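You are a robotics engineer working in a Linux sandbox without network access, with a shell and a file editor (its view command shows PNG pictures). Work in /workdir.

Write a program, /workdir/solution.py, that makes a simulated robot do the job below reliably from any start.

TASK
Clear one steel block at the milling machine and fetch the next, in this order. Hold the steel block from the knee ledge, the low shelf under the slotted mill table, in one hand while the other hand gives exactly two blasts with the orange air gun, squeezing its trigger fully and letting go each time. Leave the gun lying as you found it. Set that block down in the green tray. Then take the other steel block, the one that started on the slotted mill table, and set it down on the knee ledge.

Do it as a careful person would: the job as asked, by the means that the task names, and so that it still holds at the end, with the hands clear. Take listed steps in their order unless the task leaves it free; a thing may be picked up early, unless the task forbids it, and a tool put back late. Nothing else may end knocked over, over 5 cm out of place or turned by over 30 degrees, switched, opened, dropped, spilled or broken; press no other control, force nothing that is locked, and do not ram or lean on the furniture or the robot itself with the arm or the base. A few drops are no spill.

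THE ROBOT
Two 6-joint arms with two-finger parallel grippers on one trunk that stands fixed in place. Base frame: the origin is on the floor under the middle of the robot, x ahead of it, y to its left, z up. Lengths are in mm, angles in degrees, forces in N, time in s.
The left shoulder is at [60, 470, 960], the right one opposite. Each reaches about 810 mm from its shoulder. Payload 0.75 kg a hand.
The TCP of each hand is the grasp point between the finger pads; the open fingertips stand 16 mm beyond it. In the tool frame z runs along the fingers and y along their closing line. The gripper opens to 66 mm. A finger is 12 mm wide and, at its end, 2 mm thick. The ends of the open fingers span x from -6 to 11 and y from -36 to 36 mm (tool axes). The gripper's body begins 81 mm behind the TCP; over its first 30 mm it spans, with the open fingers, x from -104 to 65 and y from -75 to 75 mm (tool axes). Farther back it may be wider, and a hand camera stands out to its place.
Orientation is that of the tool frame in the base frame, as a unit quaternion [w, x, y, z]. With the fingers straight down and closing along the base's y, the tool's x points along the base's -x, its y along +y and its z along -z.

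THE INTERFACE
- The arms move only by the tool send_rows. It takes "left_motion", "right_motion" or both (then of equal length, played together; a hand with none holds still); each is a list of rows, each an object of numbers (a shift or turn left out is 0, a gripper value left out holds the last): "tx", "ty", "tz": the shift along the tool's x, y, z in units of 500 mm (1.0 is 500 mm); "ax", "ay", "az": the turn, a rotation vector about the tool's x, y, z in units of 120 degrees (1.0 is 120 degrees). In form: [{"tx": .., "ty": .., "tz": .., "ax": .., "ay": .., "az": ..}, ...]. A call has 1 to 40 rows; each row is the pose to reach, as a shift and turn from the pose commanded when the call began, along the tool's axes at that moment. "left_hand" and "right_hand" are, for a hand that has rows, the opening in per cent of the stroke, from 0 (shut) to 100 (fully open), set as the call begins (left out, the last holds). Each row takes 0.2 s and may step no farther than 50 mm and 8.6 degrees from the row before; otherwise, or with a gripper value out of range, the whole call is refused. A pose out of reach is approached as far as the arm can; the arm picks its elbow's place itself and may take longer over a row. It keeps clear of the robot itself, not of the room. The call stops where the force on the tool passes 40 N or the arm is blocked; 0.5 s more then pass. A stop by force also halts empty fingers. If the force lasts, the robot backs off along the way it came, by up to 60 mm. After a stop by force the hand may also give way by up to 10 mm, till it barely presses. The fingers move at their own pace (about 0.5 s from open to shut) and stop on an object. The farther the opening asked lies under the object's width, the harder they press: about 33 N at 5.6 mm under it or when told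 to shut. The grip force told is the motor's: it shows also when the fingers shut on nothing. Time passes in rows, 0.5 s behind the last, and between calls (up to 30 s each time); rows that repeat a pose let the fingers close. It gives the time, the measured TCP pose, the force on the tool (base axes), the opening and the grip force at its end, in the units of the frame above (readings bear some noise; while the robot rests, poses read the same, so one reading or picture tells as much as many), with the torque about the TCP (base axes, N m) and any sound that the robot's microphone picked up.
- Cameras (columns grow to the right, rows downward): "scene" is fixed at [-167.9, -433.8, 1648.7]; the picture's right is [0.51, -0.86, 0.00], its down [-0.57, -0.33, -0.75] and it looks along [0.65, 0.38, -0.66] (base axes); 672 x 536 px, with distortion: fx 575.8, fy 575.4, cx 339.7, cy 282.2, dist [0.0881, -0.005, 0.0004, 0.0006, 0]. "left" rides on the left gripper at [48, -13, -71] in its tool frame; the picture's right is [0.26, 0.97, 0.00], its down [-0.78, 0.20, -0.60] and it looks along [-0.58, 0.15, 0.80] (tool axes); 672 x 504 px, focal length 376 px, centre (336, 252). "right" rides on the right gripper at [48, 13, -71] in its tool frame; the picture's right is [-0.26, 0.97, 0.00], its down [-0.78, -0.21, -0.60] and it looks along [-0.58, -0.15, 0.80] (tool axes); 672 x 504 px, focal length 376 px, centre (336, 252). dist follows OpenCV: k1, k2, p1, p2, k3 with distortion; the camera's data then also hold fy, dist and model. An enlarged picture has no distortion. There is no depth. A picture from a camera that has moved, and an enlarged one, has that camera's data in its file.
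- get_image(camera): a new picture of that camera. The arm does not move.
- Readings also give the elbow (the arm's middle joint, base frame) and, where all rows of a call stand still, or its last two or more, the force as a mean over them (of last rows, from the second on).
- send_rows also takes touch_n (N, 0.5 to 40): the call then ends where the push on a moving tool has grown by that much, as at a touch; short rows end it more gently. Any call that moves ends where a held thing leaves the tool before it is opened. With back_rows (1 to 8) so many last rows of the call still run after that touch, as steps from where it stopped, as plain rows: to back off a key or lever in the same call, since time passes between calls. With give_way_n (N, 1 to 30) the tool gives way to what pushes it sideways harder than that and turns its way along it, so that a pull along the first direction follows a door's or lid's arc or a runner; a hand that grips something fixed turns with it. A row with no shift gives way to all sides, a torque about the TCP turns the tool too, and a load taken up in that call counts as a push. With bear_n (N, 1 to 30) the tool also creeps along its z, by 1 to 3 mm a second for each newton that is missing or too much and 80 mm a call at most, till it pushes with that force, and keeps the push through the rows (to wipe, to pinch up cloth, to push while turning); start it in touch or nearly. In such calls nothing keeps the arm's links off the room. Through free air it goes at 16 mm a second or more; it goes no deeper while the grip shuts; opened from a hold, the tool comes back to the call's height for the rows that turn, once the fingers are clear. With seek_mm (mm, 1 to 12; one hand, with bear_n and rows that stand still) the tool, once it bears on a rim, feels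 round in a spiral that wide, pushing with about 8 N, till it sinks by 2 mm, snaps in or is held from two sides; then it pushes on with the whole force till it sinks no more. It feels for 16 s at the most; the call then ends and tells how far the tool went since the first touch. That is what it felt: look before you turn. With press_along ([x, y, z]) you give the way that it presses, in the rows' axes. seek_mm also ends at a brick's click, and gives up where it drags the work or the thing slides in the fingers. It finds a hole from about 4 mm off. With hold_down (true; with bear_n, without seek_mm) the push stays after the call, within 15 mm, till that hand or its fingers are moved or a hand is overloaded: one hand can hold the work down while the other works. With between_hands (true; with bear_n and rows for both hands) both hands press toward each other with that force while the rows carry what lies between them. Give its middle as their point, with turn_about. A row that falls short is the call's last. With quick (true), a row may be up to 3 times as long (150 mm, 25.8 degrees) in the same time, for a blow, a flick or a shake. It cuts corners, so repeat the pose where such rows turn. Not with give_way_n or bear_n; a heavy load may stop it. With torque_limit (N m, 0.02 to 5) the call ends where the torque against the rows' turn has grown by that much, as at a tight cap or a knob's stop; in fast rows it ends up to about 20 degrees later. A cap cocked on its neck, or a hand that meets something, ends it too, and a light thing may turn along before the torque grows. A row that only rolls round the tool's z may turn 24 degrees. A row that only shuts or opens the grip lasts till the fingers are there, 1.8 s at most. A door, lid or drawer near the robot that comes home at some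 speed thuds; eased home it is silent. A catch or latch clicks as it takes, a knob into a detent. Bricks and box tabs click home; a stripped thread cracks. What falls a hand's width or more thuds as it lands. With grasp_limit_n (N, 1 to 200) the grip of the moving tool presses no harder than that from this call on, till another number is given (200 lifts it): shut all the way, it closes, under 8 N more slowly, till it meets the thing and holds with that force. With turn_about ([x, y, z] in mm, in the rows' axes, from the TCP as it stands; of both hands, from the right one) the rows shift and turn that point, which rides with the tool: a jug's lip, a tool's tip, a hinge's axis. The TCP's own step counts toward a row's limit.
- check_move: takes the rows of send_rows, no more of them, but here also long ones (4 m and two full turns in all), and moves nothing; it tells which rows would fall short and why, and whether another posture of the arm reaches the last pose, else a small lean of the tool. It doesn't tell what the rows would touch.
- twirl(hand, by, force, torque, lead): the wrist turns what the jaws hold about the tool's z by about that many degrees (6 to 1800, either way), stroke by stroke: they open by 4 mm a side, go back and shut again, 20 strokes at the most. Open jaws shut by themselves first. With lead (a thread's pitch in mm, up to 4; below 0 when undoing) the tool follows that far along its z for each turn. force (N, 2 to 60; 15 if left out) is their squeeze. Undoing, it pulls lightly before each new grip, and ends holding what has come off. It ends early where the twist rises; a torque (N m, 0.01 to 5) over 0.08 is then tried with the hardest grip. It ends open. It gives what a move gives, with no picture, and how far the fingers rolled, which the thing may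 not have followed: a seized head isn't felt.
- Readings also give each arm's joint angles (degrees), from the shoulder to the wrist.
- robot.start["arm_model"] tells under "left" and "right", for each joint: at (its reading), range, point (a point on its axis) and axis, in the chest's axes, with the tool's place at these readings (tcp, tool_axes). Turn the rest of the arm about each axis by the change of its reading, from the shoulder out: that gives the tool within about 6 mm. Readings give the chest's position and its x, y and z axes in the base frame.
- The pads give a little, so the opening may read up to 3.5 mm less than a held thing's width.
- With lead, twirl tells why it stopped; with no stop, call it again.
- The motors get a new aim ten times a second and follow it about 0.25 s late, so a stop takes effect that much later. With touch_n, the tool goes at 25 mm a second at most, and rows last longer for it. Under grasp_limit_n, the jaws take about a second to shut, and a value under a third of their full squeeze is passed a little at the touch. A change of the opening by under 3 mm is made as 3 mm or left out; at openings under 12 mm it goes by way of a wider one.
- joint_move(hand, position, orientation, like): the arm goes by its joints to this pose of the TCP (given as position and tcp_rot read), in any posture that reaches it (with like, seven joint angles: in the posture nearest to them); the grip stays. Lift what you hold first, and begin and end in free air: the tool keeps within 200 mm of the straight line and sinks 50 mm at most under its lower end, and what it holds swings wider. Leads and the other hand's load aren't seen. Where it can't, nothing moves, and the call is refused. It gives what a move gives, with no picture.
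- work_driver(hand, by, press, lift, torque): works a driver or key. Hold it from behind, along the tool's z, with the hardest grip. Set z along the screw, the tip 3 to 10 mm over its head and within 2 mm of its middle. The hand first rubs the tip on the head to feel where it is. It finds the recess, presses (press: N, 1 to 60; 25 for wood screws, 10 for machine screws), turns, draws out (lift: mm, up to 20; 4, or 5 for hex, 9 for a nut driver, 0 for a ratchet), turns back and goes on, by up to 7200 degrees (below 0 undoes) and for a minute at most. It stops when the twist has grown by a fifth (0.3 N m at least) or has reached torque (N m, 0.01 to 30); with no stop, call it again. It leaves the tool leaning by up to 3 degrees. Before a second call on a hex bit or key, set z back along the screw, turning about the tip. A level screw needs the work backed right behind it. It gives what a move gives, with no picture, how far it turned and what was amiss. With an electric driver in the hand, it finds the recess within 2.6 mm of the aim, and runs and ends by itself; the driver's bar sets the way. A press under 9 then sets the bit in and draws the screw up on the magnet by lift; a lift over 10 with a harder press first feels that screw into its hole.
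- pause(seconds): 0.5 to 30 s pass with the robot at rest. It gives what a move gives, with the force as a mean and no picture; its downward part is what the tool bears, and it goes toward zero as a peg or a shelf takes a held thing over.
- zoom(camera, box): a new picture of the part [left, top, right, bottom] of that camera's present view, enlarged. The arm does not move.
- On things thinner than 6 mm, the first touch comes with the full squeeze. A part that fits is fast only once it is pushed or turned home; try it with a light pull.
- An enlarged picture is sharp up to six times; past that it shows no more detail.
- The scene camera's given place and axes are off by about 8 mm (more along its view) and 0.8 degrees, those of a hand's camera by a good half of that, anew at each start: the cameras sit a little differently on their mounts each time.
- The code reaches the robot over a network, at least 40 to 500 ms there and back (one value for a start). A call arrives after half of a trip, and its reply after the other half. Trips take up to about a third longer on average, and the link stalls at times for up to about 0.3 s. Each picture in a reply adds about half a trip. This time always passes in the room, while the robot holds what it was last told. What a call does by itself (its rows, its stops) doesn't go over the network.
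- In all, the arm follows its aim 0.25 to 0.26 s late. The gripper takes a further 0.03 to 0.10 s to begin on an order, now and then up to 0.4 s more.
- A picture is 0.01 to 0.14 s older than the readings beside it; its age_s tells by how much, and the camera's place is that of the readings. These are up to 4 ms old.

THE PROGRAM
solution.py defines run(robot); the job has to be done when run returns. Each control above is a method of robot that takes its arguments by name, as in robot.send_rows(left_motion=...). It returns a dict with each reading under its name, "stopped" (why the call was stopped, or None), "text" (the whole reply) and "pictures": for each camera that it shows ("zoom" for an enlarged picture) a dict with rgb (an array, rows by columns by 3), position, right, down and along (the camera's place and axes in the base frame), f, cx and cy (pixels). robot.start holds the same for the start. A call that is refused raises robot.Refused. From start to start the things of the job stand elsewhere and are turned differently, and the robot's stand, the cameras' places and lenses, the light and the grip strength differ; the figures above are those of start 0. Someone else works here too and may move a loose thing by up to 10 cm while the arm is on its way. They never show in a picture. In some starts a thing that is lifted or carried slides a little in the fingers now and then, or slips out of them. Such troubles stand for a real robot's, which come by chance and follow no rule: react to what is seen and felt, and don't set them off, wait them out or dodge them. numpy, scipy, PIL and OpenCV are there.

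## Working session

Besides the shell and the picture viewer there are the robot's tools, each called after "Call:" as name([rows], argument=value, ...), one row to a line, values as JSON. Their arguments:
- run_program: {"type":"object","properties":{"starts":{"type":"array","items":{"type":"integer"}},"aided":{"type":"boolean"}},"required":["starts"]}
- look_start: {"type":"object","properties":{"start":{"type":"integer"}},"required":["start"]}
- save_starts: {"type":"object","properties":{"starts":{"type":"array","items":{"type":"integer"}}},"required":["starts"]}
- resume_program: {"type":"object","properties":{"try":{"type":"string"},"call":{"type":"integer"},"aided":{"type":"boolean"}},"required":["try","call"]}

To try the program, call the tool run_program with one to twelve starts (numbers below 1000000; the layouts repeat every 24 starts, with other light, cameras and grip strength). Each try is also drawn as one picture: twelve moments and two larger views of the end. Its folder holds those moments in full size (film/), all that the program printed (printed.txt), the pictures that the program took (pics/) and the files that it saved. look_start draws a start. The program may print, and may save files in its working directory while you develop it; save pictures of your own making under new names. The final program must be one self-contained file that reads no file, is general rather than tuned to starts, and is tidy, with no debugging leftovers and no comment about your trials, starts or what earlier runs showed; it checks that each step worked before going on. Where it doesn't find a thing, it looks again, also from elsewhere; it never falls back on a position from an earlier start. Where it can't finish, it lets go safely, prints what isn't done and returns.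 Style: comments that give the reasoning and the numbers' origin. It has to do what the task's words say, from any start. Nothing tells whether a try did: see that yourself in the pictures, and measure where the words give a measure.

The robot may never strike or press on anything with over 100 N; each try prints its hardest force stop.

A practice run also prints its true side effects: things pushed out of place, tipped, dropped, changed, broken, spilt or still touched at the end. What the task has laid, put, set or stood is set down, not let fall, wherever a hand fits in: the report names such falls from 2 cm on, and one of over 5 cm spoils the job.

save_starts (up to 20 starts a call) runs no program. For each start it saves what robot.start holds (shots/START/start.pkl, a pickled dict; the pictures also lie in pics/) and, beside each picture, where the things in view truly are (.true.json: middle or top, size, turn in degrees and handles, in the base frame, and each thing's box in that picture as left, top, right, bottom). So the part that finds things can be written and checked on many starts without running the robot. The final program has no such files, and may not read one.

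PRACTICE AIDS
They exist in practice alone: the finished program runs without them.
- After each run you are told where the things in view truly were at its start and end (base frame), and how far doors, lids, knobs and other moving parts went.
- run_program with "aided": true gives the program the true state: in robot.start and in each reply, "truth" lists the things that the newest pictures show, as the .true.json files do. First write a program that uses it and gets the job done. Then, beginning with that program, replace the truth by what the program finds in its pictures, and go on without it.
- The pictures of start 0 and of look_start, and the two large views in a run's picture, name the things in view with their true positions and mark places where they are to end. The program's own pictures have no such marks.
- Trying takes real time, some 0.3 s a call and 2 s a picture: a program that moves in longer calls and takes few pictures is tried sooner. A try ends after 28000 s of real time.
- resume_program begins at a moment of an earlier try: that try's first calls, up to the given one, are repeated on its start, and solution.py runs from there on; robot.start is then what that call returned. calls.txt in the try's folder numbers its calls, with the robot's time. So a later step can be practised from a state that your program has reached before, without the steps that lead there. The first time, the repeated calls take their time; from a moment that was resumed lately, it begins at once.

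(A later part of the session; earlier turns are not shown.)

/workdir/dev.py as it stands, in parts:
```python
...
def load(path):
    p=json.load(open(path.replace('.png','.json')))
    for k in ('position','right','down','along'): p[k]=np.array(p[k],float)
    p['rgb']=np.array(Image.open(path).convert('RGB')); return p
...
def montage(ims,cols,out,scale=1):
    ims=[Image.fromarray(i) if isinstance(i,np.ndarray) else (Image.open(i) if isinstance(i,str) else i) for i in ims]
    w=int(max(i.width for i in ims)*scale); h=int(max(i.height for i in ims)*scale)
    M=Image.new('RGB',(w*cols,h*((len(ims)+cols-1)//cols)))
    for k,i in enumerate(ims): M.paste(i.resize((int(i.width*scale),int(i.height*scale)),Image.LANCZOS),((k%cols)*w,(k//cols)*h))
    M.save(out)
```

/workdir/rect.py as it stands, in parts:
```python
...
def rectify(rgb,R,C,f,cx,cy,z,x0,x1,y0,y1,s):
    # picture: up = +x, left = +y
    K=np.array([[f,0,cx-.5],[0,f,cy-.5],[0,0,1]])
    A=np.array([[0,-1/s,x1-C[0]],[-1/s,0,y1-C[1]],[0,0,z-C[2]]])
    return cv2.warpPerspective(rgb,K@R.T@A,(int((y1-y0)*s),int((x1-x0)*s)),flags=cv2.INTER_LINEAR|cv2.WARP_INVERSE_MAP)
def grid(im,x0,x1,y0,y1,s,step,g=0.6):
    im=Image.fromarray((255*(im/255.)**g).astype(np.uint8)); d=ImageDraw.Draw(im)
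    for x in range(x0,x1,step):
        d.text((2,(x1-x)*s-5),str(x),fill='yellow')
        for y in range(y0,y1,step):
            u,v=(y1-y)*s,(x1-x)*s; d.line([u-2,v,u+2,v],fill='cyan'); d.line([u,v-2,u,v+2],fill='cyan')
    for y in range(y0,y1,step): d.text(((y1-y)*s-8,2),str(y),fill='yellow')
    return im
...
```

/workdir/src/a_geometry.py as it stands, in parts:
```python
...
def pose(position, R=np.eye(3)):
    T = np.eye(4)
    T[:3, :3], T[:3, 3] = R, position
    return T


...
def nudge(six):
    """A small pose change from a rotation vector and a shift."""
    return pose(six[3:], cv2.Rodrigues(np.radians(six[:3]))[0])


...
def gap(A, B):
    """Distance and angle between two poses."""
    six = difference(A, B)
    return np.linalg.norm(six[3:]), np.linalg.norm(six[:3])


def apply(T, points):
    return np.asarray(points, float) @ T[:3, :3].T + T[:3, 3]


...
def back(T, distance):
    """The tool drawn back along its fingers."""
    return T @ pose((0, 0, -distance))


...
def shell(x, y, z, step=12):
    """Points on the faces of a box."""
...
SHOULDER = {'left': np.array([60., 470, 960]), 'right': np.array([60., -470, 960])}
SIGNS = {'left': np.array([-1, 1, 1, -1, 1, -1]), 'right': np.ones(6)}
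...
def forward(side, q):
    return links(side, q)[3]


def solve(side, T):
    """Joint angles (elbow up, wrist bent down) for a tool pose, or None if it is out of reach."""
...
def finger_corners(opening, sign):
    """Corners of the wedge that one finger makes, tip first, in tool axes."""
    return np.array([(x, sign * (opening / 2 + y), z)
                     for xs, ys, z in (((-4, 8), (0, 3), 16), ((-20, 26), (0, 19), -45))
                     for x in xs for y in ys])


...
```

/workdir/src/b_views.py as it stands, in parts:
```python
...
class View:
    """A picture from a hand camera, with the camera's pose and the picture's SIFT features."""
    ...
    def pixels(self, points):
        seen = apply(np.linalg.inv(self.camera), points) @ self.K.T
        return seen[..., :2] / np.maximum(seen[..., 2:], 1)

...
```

View /workdir/runs/007_start0/film.png

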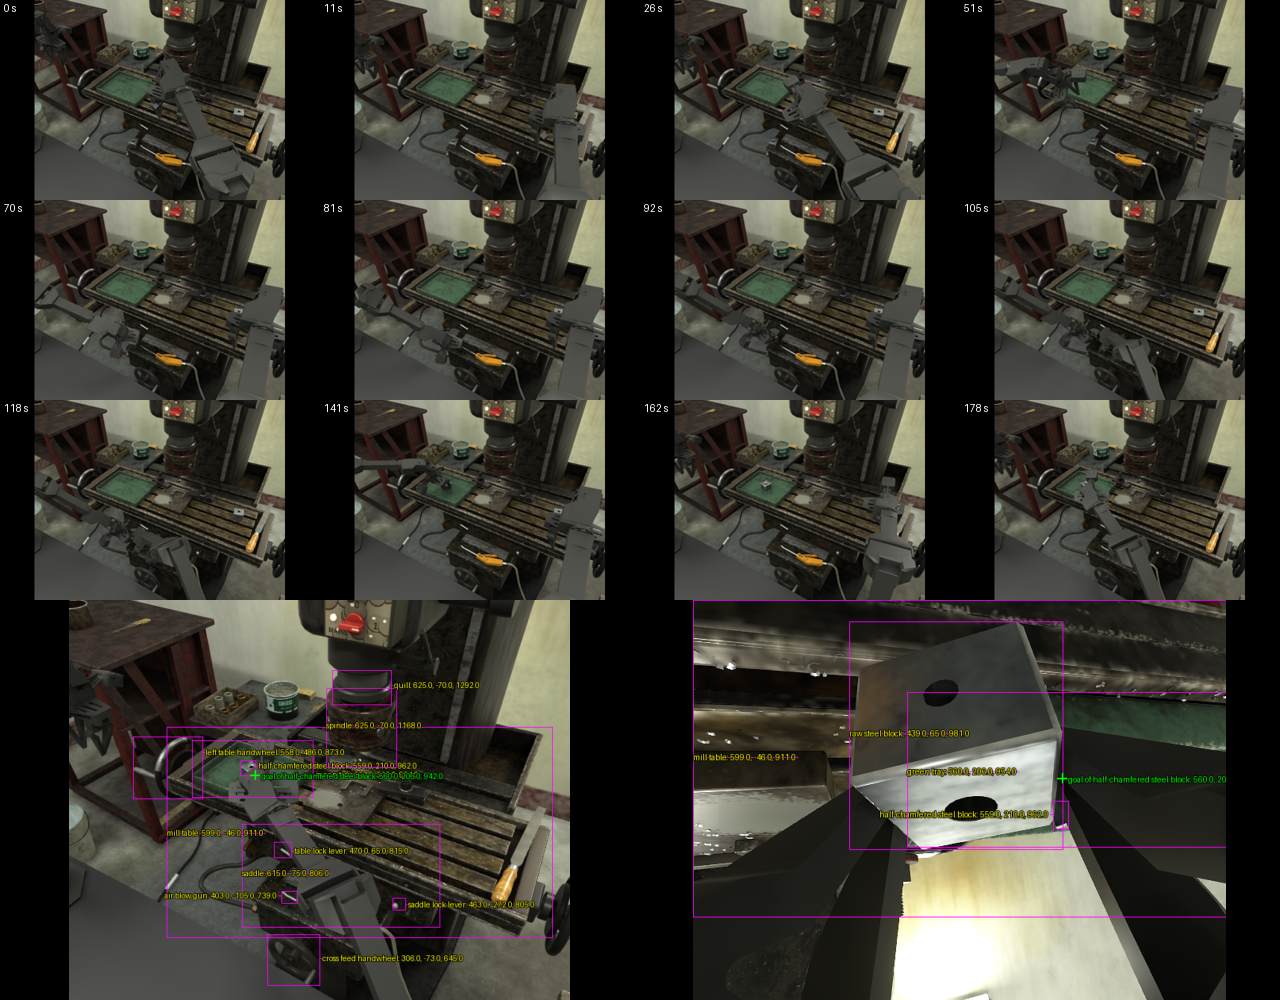

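```bash
cd /workdir && cat > lg.py <<'E'
import pickle,sys
from dev import *
for f in 'a_geometry','b_views','c_scene': exec(open(f'src/{f}.py').read())
def getlog(run): return pickle.load(open(f'runs/{run}/log.pkl','rb'))
def show(run,out,sel=None,cols=6,scale=0.45):
    L=getlog(run); ims=[]
    for k,v in enumerate(L['views']):
        if sel is not None and k not in sel: continue
        im=Image.fromarray((255*(v['rgb']/255.)**0.75).astype(np.uint8)); ImageDraw.Draw(im).text((5,5),str(k),fill='yellow',font_size=40); ims.append(im)
    montage(ims,cols,out,scale)
def calls(run,a=0,b=None):
    for i,(n,k,r) in list(enumerate(getlog(run)['calls']))[a:b]:
        h='left' if 'left_motion' in k or k.get('hand')=='left' or k.get('camera')=='left' else 'right'
        if n=='get_image': print(i,'image',h); continue
        heard=[l for l in r['text'].split('\n') if 'heard' in l]
        print(i,n[:4],h[0],len(k.get(h+'_motion',[])),k.get(h+'_hand',''),'t',r['t'],r[h+'_position'],'F',r[h+'_force'],'w',r[h+'_gripper_width'],*heard,(r['stopped'] or '')[:60])
E
python -c "
from lg import *
show('007_start0','my/a.png'); calls('007_start0',34)"
```

```text
34 send l 3  t 71.8 [366.1, 69.2, 798.3] F [1.9, -4.1, 5.3] w 56.0 
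35 send l 1  t 72.8 [364.9, 68.6, 796.9] F [6.4, -11.1, -4.4] w 56.0 
36 send l 1  t 73.7 [364.9, 71.2, 796.7] F [5.9, -13.9, -8.1] w 56.0 
37 send l 1  t 74.6 [365.6, 70.9, 797.0] F [-2.5, 1.7, -8.5] w 56.0 
38 send l 1  t 75.6 [366.2, 68.3, 800.2] F [-0.8, 3.8, -8.7] w 56.0 
39 image left
40 send l 3  t 77.3 [377.1, 70.3, 792.5] F [-7.7, 15.9, 4.8] w 56.0 
41 send l 2  t 78.5 [376.6, 71.4, 783.7] F [-8.6, 15.9, 5.3] w 56.0 
42 send l 5  t 80.2 [396.4, 75.7, 752.4] F [-8.6, 15.1, 6.7] w 56.0 
43 send l 1  t 81.1 [393.4, 77.0, 749.5] F [9.7, -15.9, -7.8] w 56.0 
44 send l 1  t 82.1 [394.3, 78.9, 750.2] F [4.7, -10.8, -9.4] w 56.0 
45 send l 1  t 83.0 [394.0, 77.0, 752.7] F [-0.7, 3.7, -9.0] w 56.0 
46 image left
47 send l 1 0.0 t 85.1 [393.6, 75.7, 754.2] F [2.3, -3.9, -4.9] w 41.8 
48 send l 3  t 86.5 [395.2, 80.7, 768.0] F [9.0, -15.5, -15.4] w 41.8 
49 send l 2  t 87.6 [393.2, 75.9, 775.6] F [4.8, -9.2, -14.4] w 41.8 
50 image left
51 send l 9  t 90.6 [407.1, 82.0, 782.6] F [10.2, -15.2, -15.9] w 41.8 
52 send l 1  t 91.5 [405.8, 82.8, 781.2] F [10.3, -14.0, -15.1] w 41.8 
53 send r 33  t 99.0 [354.1, -153.0, 785.0] F [-9.2, -12.3, 6.0] w 66.1 
54 image right
55 send r 1  t 100.5 [355.0, -150.6, 785.7] F [0.1, 0.7, -4.3] w 66.1 
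56 send r 7  t 102.6 [400.0, -151.7, 768.8] F [-11.5, -15.4, 3.9] w 66.1 
57 image right
58 send r 6  t 105.0 [400.1, -151.3, 743.7] F [-10.0, -13.8, 5.5] w 66.1 
59 send r 1 0.0 t 106.6 [400.6, -150.9, 743.1] F [-1.5, -0.8, 6.0] w 37.7 heard: click 
60 image right
61 send r 1 100.0 t 109.1 [400.8, -151.0, 743.2] F [2.9, 3.6, -0.8] w 65.8 
62 image right
63 send r 1 0.0 t 111.3 [400.8, -151.3, 743.1] F [1.5, 3.1, 0.3] w 38.3 heard: click 
64 image right
65 send r 1 100.0 t 113.0 [400.9, -151.5, 743.3] F [2.7, 4.4, -0.3] w 66.1 
66 image right
67 send r 4  t 115.0 [398.6, -153.5, 759.0] F [5.6, 9.7, -9.6] w 66.1 
68 send r 2  t 116.2 [401.0, -150.9, 767.8] F [-1.1, -0.7, -8.0] w 66.1 
69 send r 5  t 117.9 [354.4, -150.7, 787.9] F [10.4, 15.6, -8.0] w 66.1 
70 image right
71 send r 33  t 126.1 [297.7, -444.7, 1134.9] F [11.4, 2.0, 7.8] w 66.1 
72 send l 22  t 131.4 [470.9, 214.5, 1014.7] F [18.0, -11.9, -2.6] w 41.8 
73 image left
74 send l 4  t 133.3 [554.7, 217.3, 1013.7] F [-19.3, 10.5, -10.9] w 41.8 
75 image left
76 send l 5  t 135.4 [560.2, 213.4, 977.5] F [3.7, -1.0, 3.4] w 41.8 
77 send l 1  t 136.3 [558.7, 215.2, 975.1] F [14.0, -7.7, -3.0] w 41.8 
78 send l 1  t 137.3 [558.8, 216.4, 972.3] F [15.4, -8.5, -0.6] w 41.8 
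79 send l 1  t 138.2 [559.0, 216.2, 971.9] F [7.5, -3.2, 2.0] w 41.8 
80 send l 1  t 139.1 [558.2, 216.1, 967.7] F [3.1, -1.4, 3.3] w 41.8 
81 send l 1  t 140.1 [559.9, 215.4, 967.2] F [-0.3, -0.1, 4.6] w 41.8 
82 send l 1  t 141.0 [559.9, 215.5, 967.1] F [0.2, -1.4, 8.9] w 41.8 
83 send l 1 84.84848484848484 t 142.1 [558.3, 216.7, 962.2] F [1.2, -2.3, 4.9] w 55.7 
84 send l 6  t 144.1 [529.5, 224.9, 999.4] F [17.2, -9.9, 0.5] w 55.7 
85 image left
86 send l 40  t 153.7 [319.1, 400.7, 1130.0] F [12.8, -3.0, 8.6] w 55.7 
87 send l 5  t 155.5 [293.5, 411.8, 1131.3] F [12.8, -3.8, 8.3] w 55.7 
88 send r 1 84.84848484848484 t 156.4 [295.6, -445.5, 1135.1] F [7.7, 1.8, 6.7] w 56.0 
89 send r 17  t 160.8 [602.4, -383.7, 1005.4] F [-10.8, -1.3, 1.2] w 56.0 
90 send r 2  t 161.9 [605.3, -377.7, 1010.3] F [-15.5, -2.8, -4.0] w 56.0 
91 image right
92 send r 3  t 163.9 [618.4, -375.9, 995.7] F [-14.2, -1.8, -1.2] w 56.0 
93 send r 5  t 165.6 [639.8, -370.6, 968.1] F [-15.1, -3.8, -0.6] w 56.0 
94 image right
95 send r 1 0.0 t 167.8 [640.7, -371.6, 968.6] F [-17.1, -4.3, -0.6] w 41.8 
96 send r 3  t 169.2 [638.6, -371.2, 975.1] F [-1.0, -0.2, -12.5] w 41.8 
97 send r 2  t 170.3 [638.5, -371.6, 987.6] F [23.1, 2.7, -4.5] w 41.8 
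98 image right
99 send r 40  t 177.6 [443.4, 70.3, 991.9] F [-14.7, -27.3, -10.1] w 41.8 stopped in row 31 (right hand): the force on the tool passed
```

View /workdir/my/a.png

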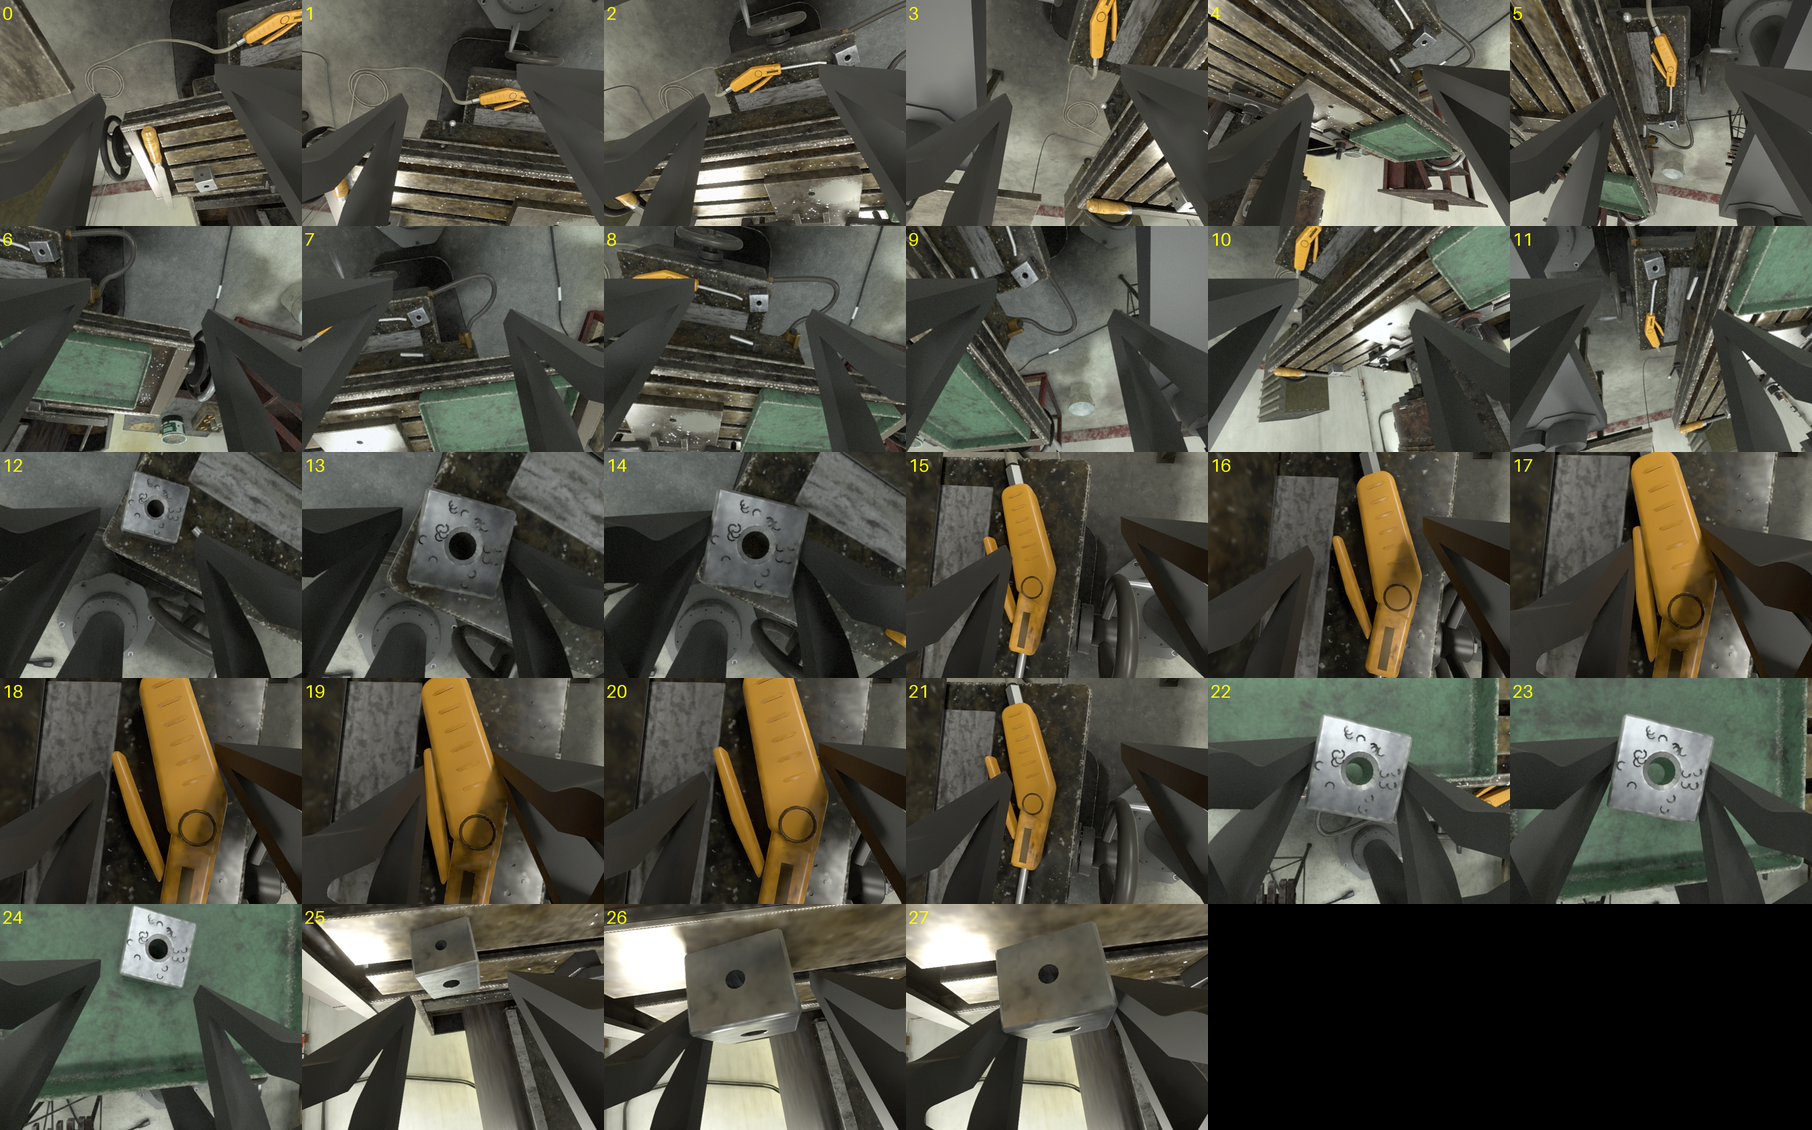

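```bash
cd /workdir && python -c "
from lg import *
import glob
L=getlog('007_start0'); print(L['calls'][99][2]['text'][:400]); print(L['state'][:24].round(1))
rows=[]
def add(r,h):
    q=np.delete(r[h+'_joint angles'],2)*SIGNS[h]; F=np.array(r[h+'_force']); T=forward(h,q); w=back(T,200)[:3,3]-SHOULDER[h]; w/=np.linalg.norm(w)
    rows.append((q[2],np.linalg.norm(F),F@w))
for n,k,r in L['calls']:
    if n=='send_rows':
        add(r,'left' if 'left_motion' in k else 'right')
for run in ('005_start0','005_start15'):
    for l in pickle.load(open(f'runs/{run}/log.pkl','rb'))[1]: add(l['r'],l['h'])
rows=np.array(rows)
for a in range(20,130,10):
    k=(rows[:,0]>=a)&(rows[:,0]<a+10)
    if k.any(): print(a,k.sum(),rows[k,1].max().round(),rows[k,2].min().round(),rows[k,2].max().round())
print(L['calls'][99][2]['right_joint angles'])
# where was the command in row 31
n,k,r=L['calls'][99]; print(len(k['right_motion']))
"

```

```text
t: 177.6
left_position: [291.0, 412.4, 1130.9]
left_tcp_rot: [-0.017, -0.029, 0.999, -0.007]
left_force: [-0.3, -0.1, 0.3]
left_wrist_torque: [0.04, 0.0, -0.01]
left_gripper_width: 55.7
left_finger_force: 0.2
left_joint angles: [13.0, -20.3, 0.0, 97.1, 1.3, 104.9, 16.5]
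left_elbow: [13.0, 481.1, 1261.9]
right_position: [443.4, 70.3, 991.9]
right_tcp_rot: [0.309, -0.235, 0.918, 0.085]
right_force: 
[-1.7  0.  -0.2  0.9 -1.   1.1 -0.3 -0.2  0.   0.2  1.7  1.1  0.  -0.1
 -0.3 -0.9  1.   0.4  0.2  0.4  0.5 -1.4  0.1  0.2]
30 1 33.0 -33.0 -33.0
40 2 29.0 -29.0 21.0
50 3 24.0 -24.0 -22.0
60 9 18.0 -18.0 12.0
70 19 25.0 -25.0 24.0
80 42 24.0 -18.0 20.0
90 42 22.0 -17.0 17.0
100 11 24.0 -6.0 19.0
110 7 18.0 -6.0 14.0
[59.9, 45.6, 0.0, 39.9, -20.0, 62.7, 35.3]
40
```

```bash
cd /workdir && cat >> lg.py <<'E'
def joints(run):
    cmd={}; last={}; out=[]
    for i,(n,k,r) in enumerate(getlog(run)['calls']):
        if n=='get_image': continue
        h='left' if 'left_motion' in k or k.get('hand')=='left' else 'right'
        if n=='joint_move': cmd[h]=pose(k['position'],Rotation.from_quat(np.roll(k['orientation'],-1)).as_matrix())
        elif n=='send_rows':
            w=k[h+'_motion'][-1]; cmd[h]=cmd[h]@nudge(np.array([w[a] for a in ('ax','ay','az','tx','ty','tz')])*np.repeat([120,500],3))
        else: continue
        T=pose(r[h+'_position'],Rotation.from_quat(np.roll(r[h+'_tcp_rot'],-1)).as_matrix())
        if r['stopped']: cmd[h]=T
        q=np.delete(r[h+'_joint angles'],2)*SIGNS[h]; qc=solve(h,cmd[h])
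        if qc is not None and h in last: out.append((i,h,q,q-last[h],q-qc,r[h+'_finger_force']>10,gap(T,forward(h,q))))
        last[h]=q
    return out
E
python -c "
from lg import *
np.set_printoptions(precision=1,suppress=True,linewidth=200)
for i,h,q,d,e,l,g in joints('007_start0'):
    if 32<i<60 or 71<i<99: print(i,h[0],'L' if l else ' ',' '.join(f'{a:6.1f}/{b:4.1f}' for a,b in zip(d,e)),np.array(g))
"

```

```text
33 l    -52.3/-0.2   57.0/ 0.1  -12.0/ 0.1   38.3/-0.1  -41.7/ 0.1   89.1/-0.0 [0.8 0.1]
34 l      0.9/-0.1    4.5/ 0.4    1.3/-0.0    2.1/-0.0   -5.2/ 0.2   -3.2/-0.1 [0.7 0.1]
35 l     -0.1/ 0.1    0.0/ 2.3    0.1/-0.0   -0.2/ 0.2   -0.4/-0.2    0.2/-0.4 [0.6 0.2]
36 l      0.0/-0.2    0.0/ 2.6    0.2/ 0.1    0.2/-0.0    0.5/-0.3   -0.2/-0.2 [0.4 0.1]
37 l      0.1/-0.1    0.0/ 2.9    0.0/ 0.9   -0.1/ 0.3   -0.2/ 0.0    0.5/-0.1 [0.7 0.2]
38 l      0.0/ 0.2   -0.2/ 3.0   -0.4/ 0.7   -0.3/-0.0    0.1/-0.2   -0.2/ 0.3 [0.8 0.2]
40 l      1.2/-0.1    1.1/ 0.3   -0.2/ 0.9    1.5/-0.2   -1.8/ 0.3   -1.0/-0.1 [0.8 0.1]
41 l      0.2/-0.0    0.9/-0.0   -0.1/ 1.0   -0.6/-0.3   -0.5/ 0.1    1.0/ 0.1 [0.4 0.1]
42 l      2.1/ 0.0    5.0/ 0.4   -2.3/ 0.6    2.6/-0.3   -2.7/ 0.2   -1.2/ 0.4 [1.  0.1]
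43 l     -0.2/ 0.2    0.0/ 2.4    0.4/ 0.0   -0.4/-0.0   -0.3/-0.1   -0.3/ 0.1 [0.8 0.1]
44 l      0.2/-0.1   -0.1/ 2.8    0.1/ 0.1    0.1/-0.3    0.3/-0.3    0.1/-0.4 [0.7 0.1]
45 l     -0.2/ 0.1   -0.3/ 2.8    0.0/ 0.8    0.0/ 0.0    0.0/ 0.0    0.3/-0.3 [0.5 0.1]
47 l L    0.0/ 0.1   -0.1/ 2.7   -0.1/ 0.7   -0.2/-0.2   -0.1/-0.1    0.2/-0.1 [0.8 0.1]
48 l L    0.4/-0.0   -1.8/ 3.7    0.4/ 0.2   -1.2/ 0.0    1.8/-0.2    1.9/-0.2 [0.9 0.2]
49 l L   -0.4/ 0.1   -1.0/ 3.6    0.0/ 0.2   -0.3/-0.6    0.0/ 0.1    0.2/ 0.4 [0.6 0.2]
51 l L    8.1/-0.3   -9.6/ 3.6   18.4/ 0.0    5.9/ 1.0  -34.1/ 0.4   36.9/-1.2 [1.  0.1]
52 l L    0.2/-0.3   -0.1/ 3.3    0.2/ 0.0   -1.5/ 0.9   -0.3/ 0.5    1.8/-0.7 [0.5 0.1]
53 r     54.0/ 0.1   68.2/ 0.2  -18.8/ 0.6  -26.4/ 0.4  -21.9/ 0.2  -44.2/-0.3 [0.9 0.1]
55 r      0.2/-0.2    0.0/ 2.2   -0.3/ 0.2   -0.3/ 0.4   -0.1/ 0.2    0.2/-0.2 [0.5 0.1]
56 r     -4.3/ 0.1    6.0/ 0.4   -8.7/ 0.5   -1.7/ 0.4    0.5/-0.2   -4.3/ 0.1 [0.7 0.1]
58 r      0.1/-0.2    3.4/ 0.6   -1.2/ 0.3   -0.3/ 0.3   -1.6/ 0.4    1.2/-0.0 [0.8 0.1]
59 r L    0.0/-0.2    0.1/ 0.7   -0.1/ 0.2   -0.1/ 0.2    0.0/ 0.4   -0.3/-0.3 [0.6 0.1]
72 l L   17.3/-0.1  -28.3/ 3.1   -6.7/-0.5  -32.3/-0.4   30.0/ 0.7   37.2/ 0.2 [0.7 0.1]
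74 l L    6.4/-0.0   13.2/ 0.5  -18.6/ 1.1   -4.6/-0.2    4.2/ 0.4    9.9/ 0.3 [0.3 0.1]
76 l L   -0.2/ 0.0    2.5/ 0.7    3.4/ 0.2    1.3/-0.2   -6.1/ 0.3   -2.5/-0.2 [0.8 0.1]
77 l L    0.2/-0.2    0.0/ 2.5    0.1/ 0.0   -0.5/-0.1    0.5/ 0.2    1.1/-0.1 [0.6 0.1]
78 l L    0.0/ 0.1    0.0/ 2.5    0.6/ 0.0    0.4/-0.3   -0.6/ 0.5   -0.4/ 0.3 [0.5 0.1]
79 l L    0.0/ 0.1    0.0/ 1.5    0.2/-0.1    0.1/-0.1   -0.5/ 0.6   -0.3/ 0.2 [0.8 0.1]
80 l L    0.0/ 0.2    0.1/ 0.7    0.6/-0.0    0.0/-0.1   -0.6/ 0.5   -0.3/-0.0 [0.7 0.1]
81 l L   -0.1/ 0.1    0.0/ 0.4    0.4/ 0.1    0.5/ 0.2   -1.1/-0.2    0.0/-0.4 [0.7 0.1]
82 l L    0.1/-0.2    0.0/ 0.0    0.0/-0.1   -0.4/ 0.4    0.0/-0.6    0.2/ 0.2 [0.7 0.1]
83 l      0.1/-0.1    0.3/ 0.3    0.2/ 0.1   -0.2/ 0.2    0.4/-0.2   -0.1/ 0.1 [0.6 0.1]
84 l     -0.8/ 0.3   -6.5/ 2.6    2.2/-0.3   -0.8/-0.1    5.7/-0.2    0.4/ 0.2 [0.9 0.1]
86 l     15.5/-0.1  -33.2/ 1.8    9.3/-0.4   -9.3/ 0.0   50.1/-0.1 -157.2/ 0.4 [0.6 0.1]
87 l      1.7/-0.1   -2.7/ 1.7    2.1/-0.6   -1.0/-0.0    4.3/ 0.2  -17.2/ 0.4 [0.3 0.1]
88 r     -0.1/ 0.4   -0.5/ 0.9    0.3/ 0.1    0.1/-0.2    0.0/ 0.1    0.0/ 0.2 [0.5 0.2]
89 r      2.6/-0.3   37.4/-0.3   -7.8/ 1.5    5.5/-0.1  -66.4/-0.0  -13.3/ 0.1 [0.9 0.1]
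90 r      0.7/-0.1    0.4/ 0.0   -1.5/ 1.1   -0.5/-0.1    0.8/ 0.0    0.4/-0.1 [0.8 0.2]
92 r      0.0/ 0.2    3.1/ 0.3   -1.5/ 0.7    0.3/-0.4   -1.8/ 0.5   -0.2/ 0.0 [1.3 0.2]
93 r      0.2/-0.1    5.4/ 0.4   -3.0/ 0.6    0.4/-0.0   -2.7/ 0.3    0.5/ 0.1 [0.3 0.1]
95 r L    0.0/-0.1    0.2/ 0.6   -0.4/ 0.2   -0.5/-0.5    0.2/ 0.5    0.2/ 0.3 [0.8 0.1]
96 r L    0.0/ 0.1    0.0/ 3.5   -2.0/ 0.5   -0.4/ 0.1    3.9/ 0.2   -0.2/-0.0 [1.1 0.2]
97 r L   -0.1/ 0.2   -1.3/ 3.7    0.0/ 0.0    0.1/-0.2   -0.2/ 0.5    0.1/-0.2 [1.  0.1]
```

```bash
cd /workdir && cat >> lg.py <<'E'
def views(run):
    out=[]
    for d in getlog(run)['views']:
        v=View.__new__(View); v.__dict__.update(d)
        if not hasattr(v,'free'):
            riders=[finger_corners(v.opening,s) for s in (-1,1)]
            if v.load is not None: riders.append(apply(v.load,shell((-24,24),(-24,24),(-22,22),48)))
            hidden=np.zeros(v.rgb.shape[:2],np.uint8)
            for c in riders: cv2.fillConvexPoly(hidden,cv2.convexHull(v.pixels(apply(v.camera@np.linalg.inv(v.mount),c)).astype(np.int32)),1)
            v.free=1-cv2.dilate(hidden,np.ones((25,25),np.uint8))
        out.append(v)
    return out
E
cat > t1.py <<'E'
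from lg import *
from rect import rectify,grid
V=views('007_start0')[:12]
ims=[]
for z,W in ((728,(280,560,-330,200,2)),(940,(400,800,-620,480,1))):
    acc=[];gx=0;n=0
    for v in V:
        a=(v.camera[:3,:3],v.camera[:3,3],v.K[0,0],336,252,z,*W)
        r=rectify(v.rgb,*a).astype(float); m=rectify(v.free,*a)>0
        r[~m]=np.nan; acc.append(r)
    ims.append(grid(np.nan_to_num(np.nanmedian(acc,0)),*W,50))
ims.append(Image.fromarray(np.hstack([v.rgb*(0.4+0.6*v.free[...,None]) for v in (V[2],V[8])]).astype(np.uint8)))
montage(ims,1,'my/a.png')
E
python t1.py 2>&1 | grep -v -i warn
```

```text
  ims.append(grid(np.nan_to_num(np.nanmedian(acc,0)),*W,50))
```

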